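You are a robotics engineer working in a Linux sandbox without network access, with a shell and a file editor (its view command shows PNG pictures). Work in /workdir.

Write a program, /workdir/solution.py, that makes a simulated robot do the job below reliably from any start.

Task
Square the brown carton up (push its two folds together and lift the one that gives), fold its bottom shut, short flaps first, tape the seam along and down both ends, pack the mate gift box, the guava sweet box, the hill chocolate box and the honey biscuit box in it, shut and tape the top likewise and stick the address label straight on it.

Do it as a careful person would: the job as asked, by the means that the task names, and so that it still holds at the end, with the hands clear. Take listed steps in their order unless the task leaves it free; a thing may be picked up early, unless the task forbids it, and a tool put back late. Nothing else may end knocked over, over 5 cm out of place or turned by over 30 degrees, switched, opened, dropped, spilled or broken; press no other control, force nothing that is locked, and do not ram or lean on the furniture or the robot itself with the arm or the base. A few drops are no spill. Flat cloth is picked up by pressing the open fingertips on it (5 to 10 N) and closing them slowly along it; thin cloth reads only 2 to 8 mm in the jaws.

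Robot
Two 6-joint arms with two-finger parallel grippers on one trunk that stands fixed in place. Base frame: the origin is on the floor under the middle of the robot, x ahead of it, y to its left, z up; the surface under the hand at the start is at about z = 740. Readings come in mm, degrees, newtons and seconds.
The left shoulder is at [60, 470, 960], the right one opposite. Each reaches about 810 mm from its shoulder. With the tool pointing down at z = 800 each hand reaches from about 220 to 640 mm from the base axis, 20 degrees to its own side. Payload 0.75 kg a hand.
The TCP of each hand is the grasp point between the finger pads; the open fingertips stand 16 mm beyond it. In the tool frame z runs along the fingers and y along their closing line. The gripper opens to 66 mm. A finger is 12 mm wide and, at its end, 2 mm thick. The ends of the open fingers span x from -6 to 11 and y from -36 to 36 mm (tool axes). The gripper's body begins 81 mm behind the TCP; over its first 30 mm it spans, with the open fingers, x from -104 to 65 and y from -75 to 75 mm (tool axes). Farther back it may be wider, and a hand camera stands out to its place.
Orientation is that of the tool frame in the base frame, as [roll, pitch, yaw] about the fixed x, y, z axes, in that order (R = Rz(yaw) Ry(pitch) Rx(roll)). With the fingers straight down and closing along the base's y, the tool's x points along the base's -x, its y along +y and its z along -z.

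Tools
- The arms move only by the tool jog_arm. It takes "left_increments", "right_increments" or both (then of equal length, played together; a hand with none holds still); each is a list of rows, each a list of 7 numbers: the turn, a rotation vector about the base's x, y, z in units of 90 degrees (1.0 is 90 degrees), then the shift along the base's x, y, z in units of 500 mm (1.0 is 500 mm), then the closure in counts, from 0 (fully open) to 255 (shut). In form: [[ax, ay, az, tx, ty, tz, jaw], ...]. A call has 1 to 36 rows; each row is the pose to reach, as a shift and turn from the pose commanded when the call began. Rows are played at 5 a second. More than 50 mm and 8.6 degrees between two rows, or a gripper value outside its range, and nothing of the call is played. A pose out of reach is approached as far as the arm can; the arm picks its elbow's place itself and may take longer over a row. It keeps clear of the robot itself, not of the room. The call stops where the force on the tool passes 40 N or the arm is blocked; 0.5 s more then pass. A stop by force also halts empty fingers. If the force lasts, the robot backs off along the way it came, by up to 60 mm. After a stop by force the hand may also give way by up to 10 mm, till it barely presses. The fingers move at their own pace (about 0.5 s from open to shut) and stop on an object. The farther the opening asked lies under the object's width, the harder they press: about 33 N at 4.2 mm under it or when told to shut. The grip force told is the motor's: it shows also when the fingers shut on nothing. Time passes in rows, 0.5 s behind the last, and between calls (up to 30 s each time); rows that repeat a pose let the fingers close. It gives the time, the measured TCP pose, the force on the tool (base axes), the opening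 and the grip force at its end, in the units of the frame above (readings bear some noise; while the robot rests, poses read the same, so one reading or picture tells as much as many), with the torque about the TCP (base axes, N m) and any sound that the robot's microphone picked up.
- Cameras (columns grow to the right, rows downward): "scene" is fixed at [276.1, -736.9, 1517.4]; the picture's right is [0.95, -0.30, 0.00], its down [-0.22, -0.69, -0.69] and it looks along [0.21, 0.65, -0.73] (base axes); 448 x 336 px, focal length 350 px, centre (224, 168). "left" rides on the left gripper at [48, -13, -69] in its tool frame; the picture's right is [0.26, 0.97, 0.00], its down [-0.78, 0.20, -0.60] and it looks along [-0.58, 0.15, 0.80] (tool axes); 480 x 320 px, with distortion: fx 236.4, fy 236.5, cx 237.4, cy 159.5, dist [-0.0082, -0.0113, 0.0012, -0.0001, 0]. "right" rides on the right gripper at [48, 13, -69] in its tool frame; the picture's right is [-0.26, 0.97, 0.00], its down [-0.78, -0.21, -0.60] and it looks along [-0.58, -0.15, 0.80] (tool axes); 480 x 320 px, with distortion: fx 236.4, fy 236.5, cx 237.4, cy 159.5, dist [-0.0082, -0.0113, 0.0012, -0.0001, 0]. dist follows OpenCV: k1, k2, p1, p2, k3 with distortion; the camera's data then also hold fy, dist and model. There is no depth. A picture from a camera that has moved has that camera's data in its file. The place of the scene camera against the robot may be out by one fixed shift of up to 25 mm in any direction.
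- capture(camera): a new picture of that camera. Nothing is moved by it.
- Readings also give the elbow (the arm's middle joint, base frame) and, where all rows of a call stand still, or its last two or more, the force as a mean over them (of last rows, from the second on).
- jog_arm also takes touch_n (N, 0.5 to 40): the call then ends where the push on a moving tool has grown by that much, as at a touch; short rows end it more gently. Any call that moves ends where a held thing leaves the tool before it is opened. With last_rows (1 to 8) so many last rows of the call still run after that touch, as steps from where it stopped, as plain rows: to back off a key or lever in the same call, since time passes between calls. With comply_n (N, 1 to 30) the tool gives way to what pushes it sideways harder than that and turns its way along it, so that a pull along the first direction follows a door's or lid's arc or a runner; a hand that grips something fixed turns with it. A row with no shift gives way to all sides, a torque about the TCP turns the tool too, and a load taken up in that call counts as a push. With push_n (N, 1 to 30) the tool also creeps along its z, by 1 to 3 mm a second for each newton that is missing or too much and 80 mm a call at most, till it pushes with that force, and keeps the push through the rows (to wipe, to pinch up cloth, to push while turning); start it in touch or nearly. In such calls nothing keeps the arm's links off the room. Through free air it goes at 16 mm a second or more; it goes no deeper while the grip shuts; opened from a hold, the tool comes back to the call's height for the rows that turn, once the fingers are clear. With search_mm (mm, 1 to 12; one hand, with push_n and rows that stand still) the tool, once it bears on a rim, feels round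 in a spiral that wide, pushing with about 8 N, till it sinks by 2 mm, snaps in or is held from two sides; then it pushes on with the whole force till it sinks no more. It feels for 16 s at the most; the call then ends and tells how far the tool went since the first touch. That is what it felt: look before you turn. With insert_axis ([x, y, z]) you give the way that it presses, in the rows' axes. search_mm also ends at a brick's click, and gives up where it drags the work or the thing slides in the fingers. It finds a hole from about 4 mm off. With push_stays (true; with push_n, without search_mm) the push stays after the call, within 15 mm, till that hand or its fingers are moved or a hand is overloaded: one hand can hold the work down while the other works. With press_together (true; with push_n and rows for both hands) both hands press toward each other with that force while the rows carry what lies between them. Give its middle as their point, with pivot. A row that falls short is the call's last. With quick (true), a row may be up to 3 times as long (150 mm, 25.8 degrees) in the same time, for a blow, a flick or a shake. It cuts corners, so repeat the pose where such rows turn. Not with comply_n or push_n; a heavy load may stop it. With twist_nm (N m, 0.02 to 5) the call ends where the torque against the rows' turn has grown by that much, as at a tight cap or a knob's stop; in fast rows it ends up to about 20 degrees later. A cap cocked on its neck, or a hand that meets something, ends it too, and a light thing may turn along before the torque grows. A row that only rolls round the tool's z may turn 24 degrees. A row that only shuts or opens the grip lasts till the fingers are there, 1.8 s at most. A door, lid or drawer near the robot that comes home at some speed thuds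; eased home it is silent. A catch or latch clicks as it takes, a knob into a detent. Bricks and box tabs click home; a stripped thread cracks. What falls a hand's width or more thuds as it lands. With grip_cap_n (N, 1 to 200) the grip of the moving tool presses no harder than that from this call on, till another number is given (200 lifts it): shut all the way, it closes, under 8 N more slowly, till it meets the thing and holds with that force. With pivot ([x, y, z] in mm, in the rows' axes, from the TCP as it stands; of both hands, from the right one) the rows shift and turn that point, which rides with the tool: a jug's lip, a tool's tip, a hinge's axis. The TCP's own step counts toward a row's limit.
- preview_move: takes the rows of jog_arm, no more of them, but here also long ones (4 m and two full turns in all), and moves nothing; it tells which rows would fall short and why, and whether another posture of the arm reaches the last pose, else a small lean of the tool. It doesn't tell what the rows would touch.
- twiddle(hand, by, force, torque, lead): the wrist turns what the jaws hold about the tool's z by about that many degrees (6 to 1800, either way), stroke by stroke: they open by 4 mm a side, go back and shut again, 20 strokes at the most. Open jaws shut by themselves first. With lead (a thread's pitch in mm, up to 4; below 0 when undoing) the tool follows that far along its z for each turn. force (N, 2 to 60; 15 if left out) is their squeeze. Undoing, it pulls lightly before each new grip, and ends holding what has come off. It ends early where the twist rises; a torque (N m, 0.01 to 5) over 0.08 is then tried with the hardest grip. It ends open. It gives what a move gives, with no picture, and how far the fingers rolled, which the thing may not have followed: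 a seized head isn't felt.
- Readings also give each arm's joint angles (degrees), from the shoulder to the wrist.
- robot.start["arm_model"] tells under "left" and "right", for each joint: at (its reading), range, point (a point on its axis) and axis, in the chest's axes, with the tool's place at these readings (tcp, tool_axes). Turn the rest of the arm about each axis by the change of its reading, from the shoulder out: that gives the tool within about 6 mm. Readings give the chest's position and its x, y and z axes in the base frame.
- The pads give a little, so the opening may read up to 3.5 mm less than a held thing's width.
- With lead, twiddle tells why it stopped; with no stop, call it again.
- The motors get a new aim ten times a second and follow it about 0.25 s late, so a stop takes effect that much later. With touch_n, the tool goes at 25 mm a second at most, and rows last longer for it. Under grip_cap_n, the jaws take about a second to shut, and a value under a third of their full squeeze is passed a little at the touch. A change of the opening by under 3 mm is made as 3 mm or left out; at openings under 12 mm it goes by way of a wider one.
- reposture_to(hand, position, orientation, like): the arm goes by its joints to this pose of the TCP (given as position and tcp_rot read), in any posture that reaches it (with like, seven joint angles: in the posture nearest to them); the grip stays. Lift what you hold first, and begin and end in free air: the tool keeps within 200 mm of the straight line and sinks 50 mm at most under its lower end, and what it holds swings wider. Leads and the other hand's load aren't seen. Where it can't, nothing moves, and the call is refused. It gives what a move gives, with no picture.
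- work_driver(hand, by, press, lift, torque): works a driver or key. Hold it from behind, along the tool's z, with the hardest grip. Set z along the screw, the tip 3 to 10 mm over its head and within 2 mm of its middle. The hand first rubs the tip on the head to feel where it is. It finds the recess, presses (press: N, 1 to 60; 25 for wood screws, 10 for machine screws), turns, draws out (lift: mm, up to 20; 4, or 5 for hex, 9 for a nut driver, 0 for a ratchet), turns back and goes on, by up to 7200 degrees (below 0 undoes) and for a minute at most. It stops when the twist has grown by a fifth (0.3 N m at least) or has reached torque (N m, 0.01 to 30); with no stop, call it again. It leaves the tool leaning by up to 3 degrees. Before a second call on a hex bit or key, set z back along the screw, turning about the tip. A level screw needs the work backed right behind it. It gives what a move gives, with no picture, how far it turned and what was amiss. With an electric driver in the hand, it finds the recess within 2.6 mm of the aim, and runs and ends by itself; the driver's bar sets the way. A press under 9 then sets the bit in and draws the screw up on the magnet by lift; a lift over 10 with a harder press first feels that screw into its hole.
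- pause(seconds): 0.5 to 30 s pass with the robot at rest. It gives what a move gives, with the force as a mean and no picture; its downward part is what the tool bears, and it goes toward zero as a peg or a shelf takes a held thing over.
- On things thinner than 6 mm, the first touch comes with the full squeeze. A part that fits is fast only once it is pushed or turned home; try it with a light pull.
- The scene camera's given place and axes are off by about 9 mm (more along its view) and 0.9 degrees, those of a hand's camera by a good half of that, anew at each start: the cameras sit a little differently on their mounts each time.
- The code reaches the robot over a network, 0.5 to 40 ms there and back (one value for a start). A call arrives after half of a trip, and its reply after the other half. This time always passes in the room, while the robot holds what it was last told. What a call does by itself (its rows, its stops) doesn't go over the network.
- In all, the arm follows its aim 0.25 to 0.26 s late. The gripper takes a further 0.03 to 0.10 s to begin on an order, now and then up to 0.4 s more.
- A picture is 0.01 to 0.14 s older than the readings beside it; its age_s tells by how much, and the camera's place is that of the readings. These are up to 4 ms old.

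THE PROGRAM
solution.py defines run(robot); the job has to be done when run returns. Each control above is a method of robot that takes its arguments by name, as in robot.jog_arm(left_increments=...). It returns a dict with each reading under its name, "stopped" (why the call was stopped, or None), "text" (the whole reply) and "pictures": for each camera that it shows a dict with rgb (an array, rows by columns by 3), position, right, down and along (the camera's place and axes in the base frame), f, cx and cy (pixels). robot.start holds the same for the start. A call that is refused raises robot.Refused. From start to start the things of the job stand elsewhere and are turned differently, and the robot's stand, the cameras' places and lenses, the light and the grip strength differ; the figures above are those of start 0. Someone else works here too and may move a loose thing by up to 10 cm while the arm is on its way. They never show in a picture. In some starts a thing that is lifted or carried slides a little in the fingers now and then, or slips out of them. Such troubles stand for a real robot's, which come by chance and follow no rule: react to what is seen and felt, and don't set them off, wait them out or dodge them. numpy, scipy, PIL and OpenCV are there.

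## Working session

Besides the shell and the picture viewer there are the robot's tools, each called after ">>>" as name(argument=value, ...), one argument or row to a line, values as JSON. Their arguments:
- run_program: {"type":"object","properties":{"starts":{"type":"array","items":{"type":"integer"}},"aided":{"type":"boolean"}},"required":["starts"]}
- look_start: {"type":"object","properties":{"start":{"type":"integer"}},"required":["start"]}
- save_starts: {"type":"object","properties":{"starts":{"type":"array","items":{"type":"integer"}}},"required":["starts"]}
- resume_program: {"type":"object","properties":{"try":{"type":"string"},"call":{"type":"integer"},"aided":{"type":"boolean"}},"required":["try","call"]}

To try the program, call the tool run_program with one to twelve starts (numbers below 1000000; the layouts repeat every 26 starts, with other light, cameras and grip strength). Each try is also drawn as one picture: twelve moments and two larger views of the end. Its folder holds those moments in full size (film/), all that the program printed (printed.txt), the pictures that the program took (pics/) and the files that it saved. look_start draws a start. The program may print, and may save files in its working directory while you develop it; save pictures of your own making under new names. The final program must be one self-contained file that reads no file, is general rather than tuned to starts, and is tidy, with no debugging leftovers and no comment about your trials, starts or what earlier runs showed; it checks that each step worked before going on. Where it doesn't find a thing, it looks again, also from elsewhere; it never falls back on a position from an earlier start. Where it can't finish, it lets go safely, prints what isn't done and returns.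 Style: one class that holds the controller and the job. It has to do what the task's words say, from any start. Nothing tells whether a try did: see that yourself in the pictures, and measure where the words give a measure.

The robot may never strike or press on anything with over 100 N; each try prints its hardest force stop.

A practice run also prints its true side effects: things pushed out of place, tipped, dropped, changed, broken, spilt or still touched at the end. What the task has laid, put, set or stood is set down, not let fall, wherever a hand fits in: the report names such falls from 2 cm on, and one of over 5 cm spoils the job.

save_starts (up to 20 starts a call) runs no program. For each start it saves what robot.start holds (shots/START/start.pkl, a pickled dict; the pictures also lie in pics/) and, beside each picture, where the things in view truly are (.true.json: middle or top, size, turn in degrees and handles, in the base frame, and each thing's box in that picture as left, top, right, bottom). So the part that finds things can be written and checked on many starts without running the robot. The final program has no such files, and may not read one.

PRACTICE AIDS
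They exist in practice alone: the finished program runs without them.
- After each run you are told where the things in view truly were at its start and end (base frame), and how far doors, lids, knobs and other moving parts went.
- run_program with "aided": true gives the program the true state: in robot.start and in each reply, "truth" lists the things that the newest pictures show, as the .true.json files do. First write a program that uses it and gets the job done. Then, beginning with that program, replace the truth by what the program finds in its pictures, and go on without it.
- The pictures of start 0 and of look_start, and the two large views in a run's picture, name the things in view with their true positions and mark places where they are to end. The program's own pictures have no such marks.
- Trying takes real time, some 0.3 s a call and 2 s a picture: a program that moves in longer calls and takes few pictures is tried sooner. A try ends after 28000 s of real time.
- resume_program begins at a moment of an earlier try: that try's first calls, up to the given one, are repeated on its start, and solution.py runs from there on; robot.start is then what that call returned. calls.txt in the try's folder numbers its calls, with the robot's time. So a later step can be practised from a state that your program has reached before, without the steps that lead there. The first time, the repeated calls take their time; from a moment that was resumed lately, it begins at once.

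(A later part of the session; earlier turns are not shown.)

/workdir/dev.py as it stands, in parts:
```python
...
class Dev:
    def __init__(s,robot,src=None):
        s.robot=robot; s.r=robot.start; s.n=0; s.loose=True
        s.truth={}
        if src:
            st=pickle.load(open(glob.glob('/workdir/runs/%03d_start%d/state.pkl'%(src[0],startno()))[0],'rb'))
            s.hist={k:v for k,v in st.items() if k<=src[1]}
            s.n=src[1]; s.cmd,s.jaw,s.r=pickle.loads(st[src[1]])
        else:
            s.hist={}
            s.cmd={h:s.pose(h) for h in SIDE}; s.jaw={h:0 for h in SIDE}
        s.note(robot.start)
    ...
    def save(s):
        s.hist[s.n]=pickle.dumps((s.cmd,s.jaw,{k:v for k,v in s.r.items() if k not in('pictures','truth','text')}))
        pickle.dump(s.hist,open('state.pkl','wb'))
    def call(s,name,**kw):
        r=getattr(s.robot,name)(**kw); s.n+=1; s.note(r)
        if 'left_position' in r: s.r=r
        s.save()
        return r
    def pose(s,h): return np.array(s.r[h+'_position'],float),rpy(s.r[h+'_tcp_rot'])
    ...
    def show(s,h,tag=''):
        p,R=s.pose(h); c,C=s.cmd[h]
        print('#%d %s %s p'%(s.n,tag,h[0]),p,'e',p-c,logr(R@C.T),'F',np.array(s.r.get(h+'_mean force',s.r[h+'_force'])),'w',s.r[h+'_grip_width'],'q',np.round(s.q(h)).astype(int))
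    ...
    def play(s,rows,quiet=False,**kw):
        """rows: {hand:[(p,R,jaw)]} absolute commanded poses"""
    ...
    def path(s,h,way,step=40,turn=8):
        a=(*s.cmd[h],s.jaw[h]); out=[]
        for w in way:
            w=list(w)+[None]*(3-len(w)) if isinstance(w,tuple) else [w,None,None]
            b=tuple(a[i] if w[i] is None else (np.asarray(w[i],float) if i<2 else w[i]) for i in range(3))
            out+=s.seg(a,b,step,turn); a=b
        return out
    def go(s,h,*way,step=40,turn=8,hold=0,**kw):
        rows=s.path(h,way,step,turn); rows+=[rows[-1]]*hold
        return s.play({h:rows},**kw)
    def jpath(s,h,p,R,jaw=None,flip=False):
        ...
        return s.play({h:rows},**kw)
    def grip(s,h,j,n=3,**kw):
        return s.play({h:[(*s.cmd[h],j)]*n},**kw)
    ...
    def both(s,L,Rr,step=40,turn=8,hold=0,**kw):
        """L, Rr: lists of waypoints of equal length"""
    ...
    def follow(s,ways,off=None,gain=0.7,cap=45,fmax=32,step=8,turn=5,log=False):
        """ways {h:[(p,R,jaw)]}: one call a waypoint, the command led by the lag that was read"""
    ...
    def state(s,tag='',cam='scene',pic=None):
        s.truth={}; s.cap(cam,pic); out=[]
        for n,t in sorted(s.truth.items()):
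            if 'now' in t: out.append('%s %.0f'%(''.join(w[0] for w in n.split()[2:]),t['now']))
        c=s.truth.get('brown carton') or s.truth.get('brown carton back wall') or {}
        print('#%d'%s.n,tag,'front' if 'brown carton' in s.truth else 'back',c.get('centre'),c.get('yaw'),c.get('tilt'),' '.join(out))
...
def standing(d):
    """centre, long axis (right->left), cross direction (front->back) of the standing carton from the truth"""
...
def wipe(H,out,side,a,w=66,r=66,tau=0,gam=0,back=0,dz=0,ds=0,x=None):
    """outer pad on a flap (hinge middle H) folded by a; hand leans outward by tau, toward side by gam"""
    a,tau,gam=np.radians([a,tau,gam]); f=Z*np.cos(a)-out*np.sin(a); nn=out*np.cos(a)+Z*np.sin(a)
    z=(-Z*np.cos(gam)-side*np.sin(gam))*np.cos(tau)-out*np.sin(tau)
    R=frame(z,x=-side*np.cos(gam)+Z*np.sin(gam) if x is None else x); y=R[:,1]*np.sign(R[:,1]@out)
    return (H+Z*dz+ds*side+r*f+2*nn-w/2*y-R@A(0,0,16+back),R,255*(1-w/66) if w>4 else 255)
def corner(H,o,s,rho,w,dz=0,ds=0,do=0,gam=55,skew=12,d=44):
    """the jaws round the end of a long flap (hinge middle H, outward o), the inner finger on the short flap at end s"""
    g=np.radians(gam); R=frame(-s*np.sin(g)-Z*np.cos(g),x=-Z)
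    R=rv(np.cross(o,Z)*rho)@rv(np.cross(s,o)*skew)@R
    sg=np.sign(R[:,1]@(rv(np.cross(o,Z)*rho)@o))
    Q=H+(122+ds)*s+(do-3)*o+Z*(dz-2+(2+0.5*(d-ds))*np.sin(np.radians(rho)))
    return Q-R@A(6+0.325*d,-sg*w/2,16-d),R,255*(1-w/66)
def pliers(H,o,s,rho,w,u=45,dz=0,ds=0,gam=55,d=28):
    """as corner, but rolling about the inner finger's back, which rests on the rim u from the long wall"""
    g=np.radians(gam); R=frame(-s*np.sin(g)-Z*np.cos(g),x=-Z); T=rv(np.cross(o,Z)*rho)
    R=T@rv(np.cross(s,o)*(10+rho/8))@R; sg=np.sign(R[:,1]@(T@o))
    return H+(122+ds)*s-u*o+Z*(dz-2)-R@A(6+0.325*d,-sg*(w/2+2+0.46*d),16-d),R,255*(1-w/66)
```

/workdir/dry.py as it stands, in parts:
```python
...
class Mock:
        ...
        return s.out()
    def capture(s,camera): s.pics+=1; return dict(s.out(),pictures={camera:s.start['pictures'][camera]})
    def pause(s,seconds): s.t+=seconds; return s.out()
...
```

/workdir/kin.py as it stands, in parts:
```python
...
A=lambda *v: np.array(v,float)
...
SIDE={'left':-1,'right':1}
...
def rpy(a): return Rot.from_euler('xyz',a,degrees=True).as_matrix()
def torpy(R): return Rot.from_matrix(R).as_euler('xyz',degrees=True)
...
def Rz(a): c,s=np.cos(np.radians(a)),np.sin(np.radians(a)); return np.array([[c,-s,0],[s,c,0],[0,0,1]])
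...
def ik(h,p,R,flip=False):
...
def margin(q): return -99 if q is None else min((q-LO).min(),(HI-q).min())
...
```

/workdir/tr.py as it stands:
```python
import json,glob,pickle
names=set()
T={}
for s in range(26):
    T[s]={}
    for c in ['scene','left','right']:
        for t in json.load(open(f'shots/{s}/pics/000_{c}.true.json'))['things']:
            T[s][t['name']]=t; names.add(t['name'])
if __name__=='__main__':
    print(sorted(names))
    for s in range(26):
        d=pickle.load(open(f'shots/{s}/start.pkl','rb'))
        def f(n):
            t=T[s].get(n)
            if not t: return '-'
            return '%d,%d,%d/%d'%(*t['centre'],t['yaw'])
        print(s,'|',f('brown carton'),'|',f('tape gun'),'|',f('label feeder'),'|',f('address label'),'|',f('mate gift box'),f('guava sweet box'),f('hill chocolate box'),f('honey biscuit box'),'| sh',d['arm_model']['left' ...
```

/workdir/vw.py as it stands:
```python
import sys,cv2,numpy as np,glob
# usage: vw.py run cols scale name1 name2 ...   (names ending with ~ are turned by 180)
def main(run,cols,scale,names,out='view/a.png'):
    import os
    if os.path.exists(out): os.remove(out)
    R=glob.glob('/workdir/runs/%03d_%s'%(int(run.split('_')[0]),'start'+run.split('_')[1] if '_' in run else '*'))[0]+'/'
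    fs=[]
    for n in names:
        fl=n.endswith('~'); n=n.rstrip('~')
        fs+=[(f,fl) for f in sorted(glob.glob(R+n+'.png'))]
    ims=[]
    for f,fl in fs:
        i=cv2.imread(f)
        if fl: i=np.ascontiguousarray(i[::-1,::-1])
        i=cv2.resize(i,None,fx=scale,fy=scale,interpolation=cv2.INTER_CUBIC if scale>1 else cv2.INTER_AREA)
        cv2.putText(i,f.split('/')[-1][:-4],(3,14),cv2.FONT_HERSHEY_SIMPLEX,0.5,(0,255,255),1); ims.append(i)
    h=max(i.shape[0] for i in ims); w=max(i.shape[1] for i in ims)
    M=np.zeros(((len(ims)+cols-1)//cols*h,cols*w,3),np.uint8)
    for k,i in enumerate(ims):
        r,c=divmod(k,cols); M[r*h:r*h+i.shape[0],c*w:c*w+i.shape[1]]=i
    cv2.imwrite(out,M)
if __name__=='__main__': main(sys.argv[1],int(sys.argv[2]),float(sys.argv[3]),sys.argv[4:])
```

>>> resume_program(
  try="047_start13",
  call=84,
  aided=true,
)

```text
start 13: the program ran to its end; ended at 147 s after 21 calls; force stops 0; side effects: parcel back bottom is still touched; parcel front bottom is still touched; parcel right is still touched; parcel left bottom is still touched; parcel right bottom is still touched; picture: runs/050_start13/film.png
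truly, at the start (base frame, mm): brown carton middle [417.0, -67.0, 742.0], turned -90.0 degrees; mate gift box middle [360.0, 134.0, 760.0], turned 50.0 degrees; brown carton inside top [372.0, -67.0, 828.0], turned -90.0 degrees; guava sweet box middle [309.0, 264.0, 757.0], turned -138.0 degrees; hill chocolate box middle [490.0, 172.0, 753.0], turned -16.0 degrees; honey biscuit box middle [434.0, 314.0, 760.0], turned -30.0 degrees; address label middle [613.0, 115.0, 815.0], turned -76.0 degrees; brown carton left bottom flap middle [327.0, -31.0, 749.0], turned to 0.0 degrees (shut 90.0, open 0.0); brown carton front bottom flap middle [323.0, -66.0, 742.0], turned to 0.0 degrees (shut 90.0, open 0.0); brown carton left wall middle [417.0, -32.0, 749.0], turned to 2.0 degrees (shut 90.0, open 0.0); brown carton left top flap middle [507.0, -32.0, 749.0], turned to 0.0 degrees (shut 90.0, open 0.0); brown carton back bottom flap middle [322.0, -236.0, 752.0], turned to 0.0 degrees (shut 90.0, open 0.0); brown carton front top flap middle [510.0, -68.0, 742.0], turned to 0.0 degrees (shut 90.0, open 0.0); brown carton back wall middle [416.0, -237.0, 752.0], turned to 178.0 degrees (shut 90.0, open 0.0); brown carton back top flap middle [509.0, -237.0, 752.0], turned to 0.0 degrees (shut 90.0, open 0.0); label feeder middle [638.0, 121.0, 777.0], turned -76.0 degrees
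truly, at the end (base frame, mm): brown carton middle [339.0, -165.0, 876.0], turned -32.0 degrees; mate gift box middle [360.0, 134.0, 760.0], turned 50.0 degrees; brown carton inside top [385.0, -92.0, 921.0], turned -32.0 degrees; guava sweet box middle [309.0, 264.0, 757.0], turned -138.0 degrees; hill chocolate box middle [490.0, 172.0, 753.0], turned -16.0 degrees; honey biscuit box middle [434.0, 314.0, 760.0], turned -30.0 degrees; address label middle [613.0, 115.0, 815.0], turned -76.0 degrees; brown carton back bottom flap middle [421.0, -45.0, 959.0], turned to 41.2 degrees (shut 90.0, open 0.0); brown carton front bottom flap middle [354.0, -141.0, 959.0], turned to 41.1 degrees (shut 90.0, open 0.0); brown carton left bottom flap middle [307.0, -44.0, 889.0], turned to 141.0 degrees (shut 90.0, open 0.0); brown carton right bottom flap middle [478.0, -149.0, 882.0], turned to 159.0 degrees (shut 90.0, open 0.0); brown carton back wall middle [436.0, -21.0, 876.0], turned to 91.9 degrees (shut 90.0, open 0.0); brown carton right wall middle [491.0, -158.0, 876.0], turned to 88.1 degrees (shut 90.0, open 0.0); brown carton left wall middle [284.0, -28.0, 876.0], turned to 88.1 degrees (shut 90.0, open 0.0); brown carton right top flap middle [491.0, -158.0, 786.0], turned to -0.0 degrees (shut 90.0, open 0.0); brown carton back top flap middle [433.0, -26.0, 782.0], turned to 7.3 degrees (shut 90.0, open 0.0)
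truly, parts that move: brown carton left bottom flap turns from 90 (shut) to 0 (open) degrees: 0 at the start, 0 to 141 on the way, 141 at the end; brown carton front bottom flap turns from 90 (shut) to 0 (open) degrees: 0 at the start, -1.5 to 41.1 on the way, 41.1 at the end; brown carton left wall turns from 90 (shut) to 0 (open) degrees: 2 at the start, 2 to 88.3 on the way, 88.1 at the end; brown carton left top flap turns from 90 (shut) to 0 (open) degrees: 0 at the start, 0 to 0 on the way, -0 at the end; brown carton back bottom flap turns from 90 (shut) to 0 (open) degrees: 0 at the start, 0 to 41.2 on the way, 41.2 at the end; brown carton front top flap turns from 90 (shut) to 0 (open) degrees: 0 at the start, -0.1 to 0.8 on the way, -0.1 at the end; brown carton back wall turns from 90 (shut) to 0 (open) degrees: 178 at the start, 91.7 to 178 on the way, 91.9 at the end; brown carton back top flap turns from 90 (shut) to 0 (open) degrees: 0 at the start, 0 to 7.3 on the way, 7.3 at the end
#89  r p [287.2 -82.2 994.8] e [4.1 1.1 1.8] [0.5 1.6 0.5] F [ 0.3 -0.5  3.4] w 2.5 q [ 55   8  94  12  63 -34]
#93 moved back [445.0, -46.0, 876.0] None None bbf 0 btf 1 bw 92 fbf 2 lbf 77 ltf -0 lw 88 rbf 74 rtf -0 rw 88
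[ 379.5 -102.8  927. ] [-0.7  0.7  0. ]
#96  l p [380.6  21.6 940.7] e [ 2.7 -1.6 12.2] [-1.6  0.2 -0.9] F [-0.2  1.2  4.9] w 65.5 q [ 57  17 108 -80   7  65]
#96  r p [ 386.6 -225.6  945. ] e [ 5.5  3.1 16.5] [2.3 0.7 0.7] F [-0.5 -4.1 17. ] w 64.4 q [  16   28   90   47   94 -107]
#97 down front [316.0, -158.0, 876.0] -47.0 90 bbf 0 bw 92 fbf 0 lbf 108 ltf -0 lw 88 rbf 108 rtf -0 rw 88
#99 30 front [319.0, -155.0, 876.0] -48.0 90 bbf 5 bw 92 fbf 5 lbf 105 ltf -0 lw 88 rbf 104 rtf -0 rw 88
#101 45 front [323.0, -159.0, 876.0] -44.0 90 bbf 23 bw 92 fbf 26 lbf 104 ltf -0 lw 88 rbf 104 rtf -0 rw 88
#102  l p [367.3  14.7 933.7] e [24.4 19.5  5.2] [-0.9  2.1  3.1] F [ 0.8 11.1  6.2] w 21.6 q [ 70  24 100 -80  42  37]
#102  r p [ 417.5 -201.   943.2] e [ 1.4 -0.3 14.7] [2.9 1.1 0.6] F [-12.9  -8.2  15.7] w 20.9 q [ 21  50  54  45 121 -59]
#103 60 front [337.0, -165.0, 876.0] -33.0 90 bbf 34 btf 6 bw 92 fbf 34 lbf 98 lw 88 rbf 115 rtf -0 rw 88
#104  l p [366.9  14.5 932.9] e [27.7 20.9  9.5] [-4.7  3.6  5.4] F [ 1.3 12.1 10.5] w 20.9 q [ 72  27  98 -82  49  35]
#104  r p [ 421.9 -198.5  942.4] e [ 2.1  0.6 19. ] [ 6.9 -2.   1.3] F [-12.3 -10.7  15.1] w 20.2 q [ 22  55  46  47 127 -50]
#105 72 front [339.0, -165.0, 876.0] -32.0 90 bbf 41 btf 7 bw 92 fbf 41 lbf 141 lw 88 rbf 159 rtf -0 rw 88
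```

```bash
cd /workdir; python3 - <<'EOF'
s=open('dev.py').read()
s=s.replace("    def grip(s,h,j","""    def repost(s,h,p,R,jaw=None,flip=False):
        q=ik(h,p,R,flip)
        r=s.call('reposture_to',hand=h,position=[float(v) for v in p],orientation=[float(v) for v in torpy(R)],like=[float(v) for v in np.insert(q,2,0)])
        s.cmd[h]=(np.asarray(p,float),R); s.save()
        if r['stopped']: print('  STOP',r['stopped'])
        s.show(h,'repost')
    def grip(s,h,j""")
open('dev.py','w').write(s)
s=open('dry.py').read()
s=s.replace("    def capture(","""    def reposture_to(s,hand,position,orientation,like):
        h=hand; s.cmd[h]=(np.array(position),rpy(orientation)); s.r[h+'_position']=position; s.r[h+'_tcp_rot']=orientation; s.r[h+'_joint angles']=like; s.t+=4
        if margin(np.delete(like,2))<3: print('DRY: reposture out of reach',h,np.round(like))
        return s.out()
    def capture(""")
open('dry.py','w').write(s)
EOF
cat > solution.py <<'EOF'
import sys; sys.path.insert(0,'/workdir')
from dev import *
def run(robot):
    d=Dev(robot,(49,98))
    c,n=A(368.5,-77.5,927),Rz(-5)@X; l=np.cross(Z,n)
    def P(h,rho,w,**k):
        out=-SIDE[h]*n
        return corner(c+87*out,out,-SIDE[h]*l,rho,w,d=32,**k)
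    h='left'
    d.go(h,P(h,50,34,dz=8,do=-8),P(h,45,44,dz=8,ds=70,do=-14),P(h,30,44,dz=90,ds=100),step=15,turn=5,quiet=True); d.state('out',pic='a0')
    def W(h,out,a,w,**k): return wipe(c+87*out,out,-SIDE[h]*l,a,w,gam=48,**k)
    d.repost(h,*W(h,n,10,60,back=130,dz=20))
    d.go(h,*[W(h,n,10,60,back=b) for b in (70,0)],step=20,quiet=True); d.state('in',pic='b0')
    off=None
    for k,seq in enumerate([((25,44),(35,36)),((46,36),(60,30)),((75,20),(90,10),)]):
        off=d.follow({h:[W(h,n,a,w,tau=max(0,a)/6,r=62) for a,w in seq]},off,log=True,gain=0.5,fmax=26); d.state('%d'%seq[-1][0],pic='b%d'%(k+1))
        if not off: break
EOF
python3 dry.py 13 49 98
```

```text
calls 14 time 15 pics 5
```

>>> resume_program(
  try="049_start13",
  call=98,
  aided=true,
)

```text
start 13: the program ran to its end; ended at 160 s after 14 calls; force stops 0; side effects: parcel back bottom is still touched; parcel right bottom is still touched; parcel front bottom is still touched; picture: runs/051_start13/film.png
truly, at the start (base frame, mm): brown carton middle [417.0, -67.0, 742.0], turned -90.0 degrees; mate gift box middle [360.0, 134.0, 760.0], turned 50.0 degrees; brown carton inside top [372.0, -67.0, 828.0], turned -90.0 degrees; guava sweet box middle [309.0, 264.0, 757.0], turned -138.0 degrees; hill chocolate box middle [490.0, 172.0, 753.0], turned -16.0 degrees; honey biscuit box middle [434.0, 314.0, 760.0], turned -30.0 degrees; address label middle [613.0, 115.0, 815.0], turned -76.0 degrees; brown carton left bottom flap middle [327.0, -31.0, 749.0], turned to 0.0 degrees (shut 90.0, open 0.0); brown carton front bottom flap middle [323.0, -66.0, 742.0], turned to 0.0 degrees (shut 90.0, open 0.0); brown carton left wall middle [417.0, -32.0,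 749.0], turned to 2.0 degrees (shut 90.0, open 0.0); brown carton left top flap middle [507.0, -32.0, 749.0], turned to 0.0 degrees (shut 90.0, open 0.0); brown carton back bottom flap middle [322.0, -236.0, 752.0], turned to 0.0 degrees (shut 90.0, open 0.0); brown carton front top flap middle [510.0, -68.0, 742.0], turned to 0.0 degrees (shut 90.0, open 0.0); brown carton back wall middle [416.0, -237.0, 752.0], turned to 178.0 degrees (shut 90.0, open 0.0); brown carton back top flap middle [509.0, -237.0, 752.0], turned to 0.0 degrees (shut 90.0, open 0.0); label feeder middle [638.0, 121.0, 777.0], turned -76.0 degrees
truly, at the end (base frame, mm): brown carton middle [251.0, -63.0, 876.0], turned -84.0 degrees; mate gift box middle [359.0, 140.0, 760.0], turned 47.0 degrees; guava sweet box middle [309.0, 264.0, 757.0], turned -138.0 degrees; hill chocolate box middle [490.0, 172.0, 753.0], turned -16.0 degrees; honey biscuit box middle [434.0, 314.0, 760.0], turned -30.0 degrees; address label middle [613.0, 115.0, 815.0], turned -76.0 degrees; brown carton back bottom flap middle [421.0, -41.0, 970.0], turned to 2.7 degrees (shut 90.0, open 0.0); brown carton right bottom flap middle [344.0, -130.0, 925.0], turned to 87.8 degrees (shut 90.0, open 0.0); brown carton front bottom flap middle [280.0, -60.0, 958.0], turned to 43.1 degrees (shut 90.0, open 0.0); brown carton back wall middle [423.0, -41.0, 876.0], turned to 88.9 degrees (shut 90.0, open 0.0); brown carton right wall middle [350.0, -173.0, 876.0], turned to 91.1 degrees (shut 90.0, open 0.0); brown carton left bottom flap middle [329.0, 26.0, 926.0], turned to 85.5 degrees (shut 90.0, open 0.0); brown carton right top flap middle [350.0, -173.0, 786.0], turned to -0.0 degrees (shut 90.0, open 0.0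); brown carton left wall middle [324.0, 69.0, 876.0], turned to 91.1 degrees (shut 90.0, open 0.0); brown carton front top flap middle [255.0, -62.0, 783.0], turned to 5.8 degrees (shut 90.0, open 0.0); brown carton back top flap middle [426.0, -41.0, 783.0], turned to -4.7 degrees (shut 90.0, open 0.0)
truly, parts that move: brown carton left bottom flap turns from 90 (shut) to 0 (open) degrees: 0 at the start, 0 to 128.1 on the way, 85.5 at the end; brown carton front bottom flap turns from 90 (shut) to 0 (open) degrees: 0 at the start, -1.5 to 44.4 on the way, 43.1 at the end; brown carton left wall turns from 90 (shut) to 0 (open) degrees: 2 at the start, 2 to 91.9 on the way, 91.1 at the end; brown carton left top flap turns from 90 (shut) to 0 (open) degrees: 0 at the start, 0 to 1.4 on the way, 1.4 at the end; brown carton back bottom flap turns from 90 (shut) to 0 (open) degrees: 0 at the start, 0 to 44.3 on the way, 2.7 at the end; brown carton front top flap turns from 90 (shut) to 0 (open) degrees: 0 at the start, 0 to 5.8 on the way, 5.8 at the end; brown carton back wall turns from 90 (shut) to 0 (open) degrees: 178 at the start, 88.1 to 178 on the way, 88.9 at the end; brown carton back top flap turns from 90 (shut) to 0 (open) degrees: 0 at the start, -4.7 to 0 on the way, -4.7 at the end
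#100 out back [441.0, -46.0, 885.0] None None bbf 18 btf -1 bw 88 fbf 41 lbf 88 ltf 1 lw 92 rbf 90 rtf -0 rw 92
#101 repost l p [ 427.7   30.  1096.7] e [  2.4   3.6 -13.3] [1.1 0.4 0.3] F [-7.1  7.2 -4.8] w 43.7 q [ 38  26  59  41  71 118]
#103 in back [440.0, -47.0, 885.0] None None bbf 19 btf -1 bw 88 fbf 41 ftf 2 lbf 87 lw 92 rbf 90 rtf -0 rw 92
   #104 l miss [ 2.6  3.2 -9.8] off [-1.3 -1.6  4.9] F [-7.3  7.4  0.4]
   #105 l miss [ 7.2  5.  -5. ] off [-4.9 -4.1  7.4] F [-6.2  6.4 -0.2]
#106 35 back [435.0, -44.0, 884.0] None None bbf 24 btf -1 bw 89 fbf 42 lbf 86 ltf 1 lw 91 rbf 90 rtf -0 rw 91
   #107 l miss [14.6  5.1  2. ] off [-12.2  -6.7   6.4] F [ 9.9 -5.5  7.7]
   #108 l miss [22.1  9.1 12.1] off [-23.3 -11.2   0.4] F [7.8 0.7 9.7]
#109 60 back [428.0, -42.0, 879.0] None None bbf 16 btf -3 bw 89 fbf 42 lbf 86 ltf 1 lw 91 rbf 88 rtf -0 rw 91
   #110 l miss [28.7 13.4 25. ] off [-37.6 -17.9 -12.1] F [ 3.   8.  18.3]
   #111 l miss [28.7 13.5 42.6] off [-35.1 -16.7 -22.6] F [ 6.6 13.3 34.1]
   follow ended
#112 90 back [423.0, -41.0, 876.0] None None bbf 3 btf -5 bw 89 fbf 43 lbf 86 ltf 1 lw 91 rbf 88 rtf -0 rw 91
```

```bash
cd /workdir; python3 vw.py 51 3 1.2 a0 b0 b1 b2 b3
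```

```text
(no output)
```

View /workdir/view/a.png

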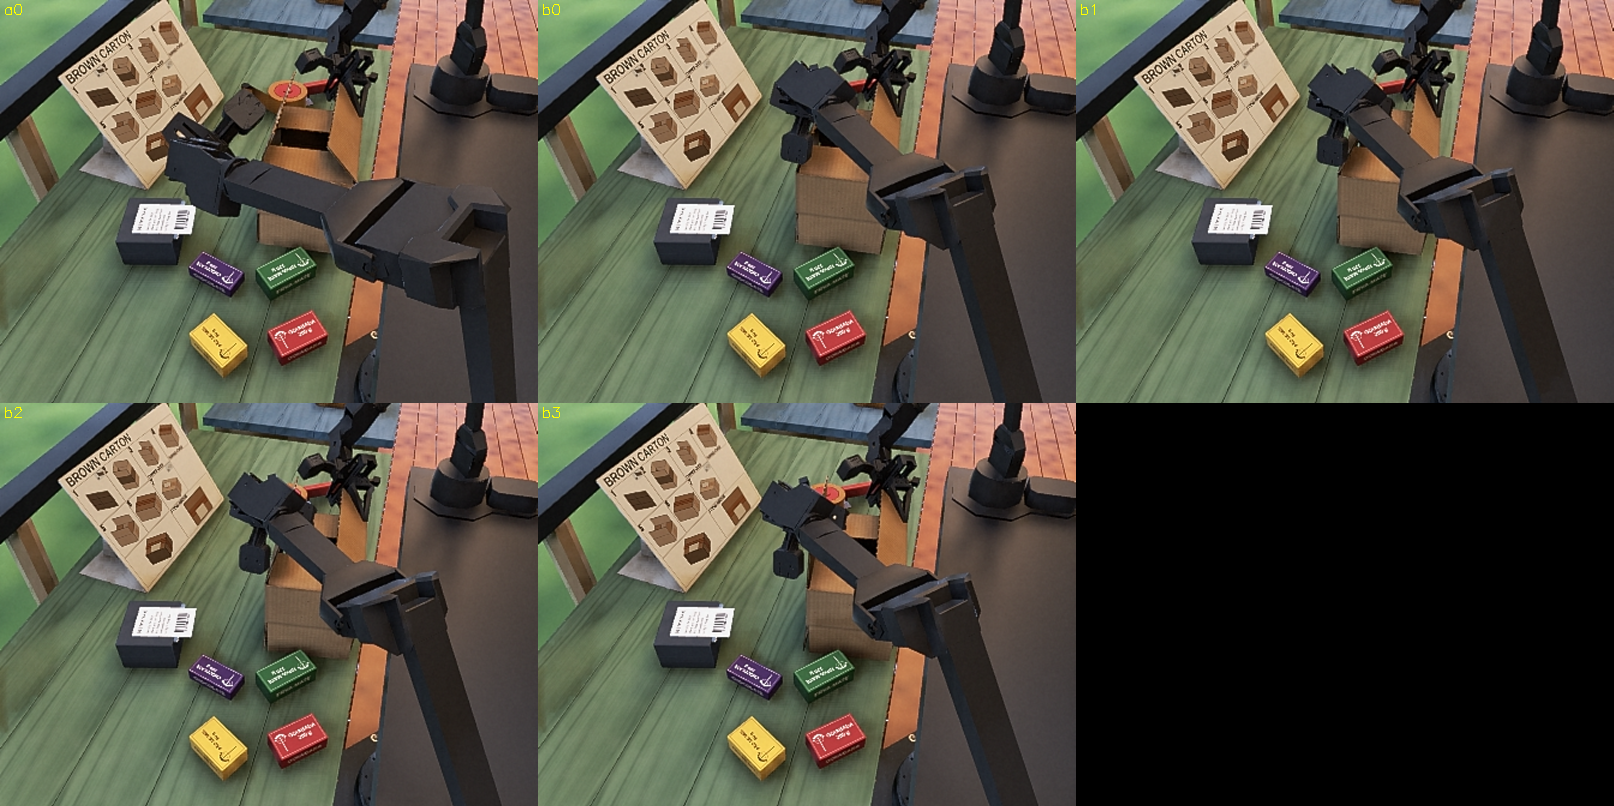

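```bash
cd /workdir; cat > solution.py <<'EOF'
import sys; sys.path.insert(0,'/workdir')
from dev import *
def run(robot):
    d=Dev(robot,(50,105))
    c,n=A(387,-93,927),Rz(58)@X; l=np.cross(Z,n)
    d.call('pause',seconds=3)
    d.cmd={h:d.pose(h) for h in SIDE}
    def P(h,rho,w,**k):
        out=-SIDE[h]*n
        return pliers(c+87*out,out,-SIDE[h]*l,rho,w,**k)
    d.both(*[[(d.c(h)+Z*6,None,120),(d.c(h)+Z*20-SIDE[h]*l*55,None,60),d.c(h)+Z*110-SIDE[h]*l*55] for h in SIDE],step=15,quiet=True); d.state('out',pic='a0')
    try: c,l,n=standing(d); n=np.cross(l,Z); c=c+927*Z
    except Exception: pass
    print(c,l)
    def W(h,a,w,**k):
        out=-SIDE[h]*n
        return wipe(c+87*out,out,-SIDE[h]*l,a,w,gam=20,x=-SIDE[h]*l,**k)
    d.play({h:d.jpath(h,*W(h,5,60,back=70,tau=25,ds=20)) for h in SIDE},quiet=True)
    d.both(*[[W(h,5,60,back=b,tau=25,ds=10) for b in (40,0)] for h in SIDE],step=20,quiet=True); d.state('in',pic='b0')
    off=None
    for k,seq in enumerate([((20,55),(32,50)),((46,44),(60,40)),((75,36),(90,36),)]):
        off=d.follow({h:[W(h,a,w,tau=25,r=60,ds=5+a/2.2) for a,w in seq] for h in SIDE},off,log=True,gain=0.5,fmax=26); d.state('%d'%seq[-1][0],pic='b%d'%(k+1))
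        if not off: break
EOF
python3 dry.py 13 50 105
```

```text
DRY: out of reach in call 2 right [ 466. -228. 1033.] None
  UNREACHABLE left [ 509.4 -105.7 1079.5] None
calls 3 time 6 pics 1Traceback (most recent call last):
  File "/workdir/dry.py", line 52, in <module>
    with contextlib.redirect_stdout(buf): runpy.run_path('/workdir/solution.py')['run'](m)
                                          ~~~~~~~~~~~~~~~~~~~~~~~~~~~~~~~~~~~~~~~~~~~~~^^^
  File "/workdir/solution.py", line 18, in run
    d.play({h:d.jpath(h,*W(h,5,60,back=70,tau=25,ds=20)) for h in SIDE},quiet=True)
              ~~~~~~~^^^^^^^^^^^^^^^^^^^^^^^^^^^^^^^^^^^
  File "/workdir/dev.py", line 92, in jpath
    P=[fk(h,q0+(q1-q0)*k/n) for k in range(0,n+1)]
                ~~^~~
TypeError: unsupported operand type(s) for -: 'NoneType' and 'float'
```

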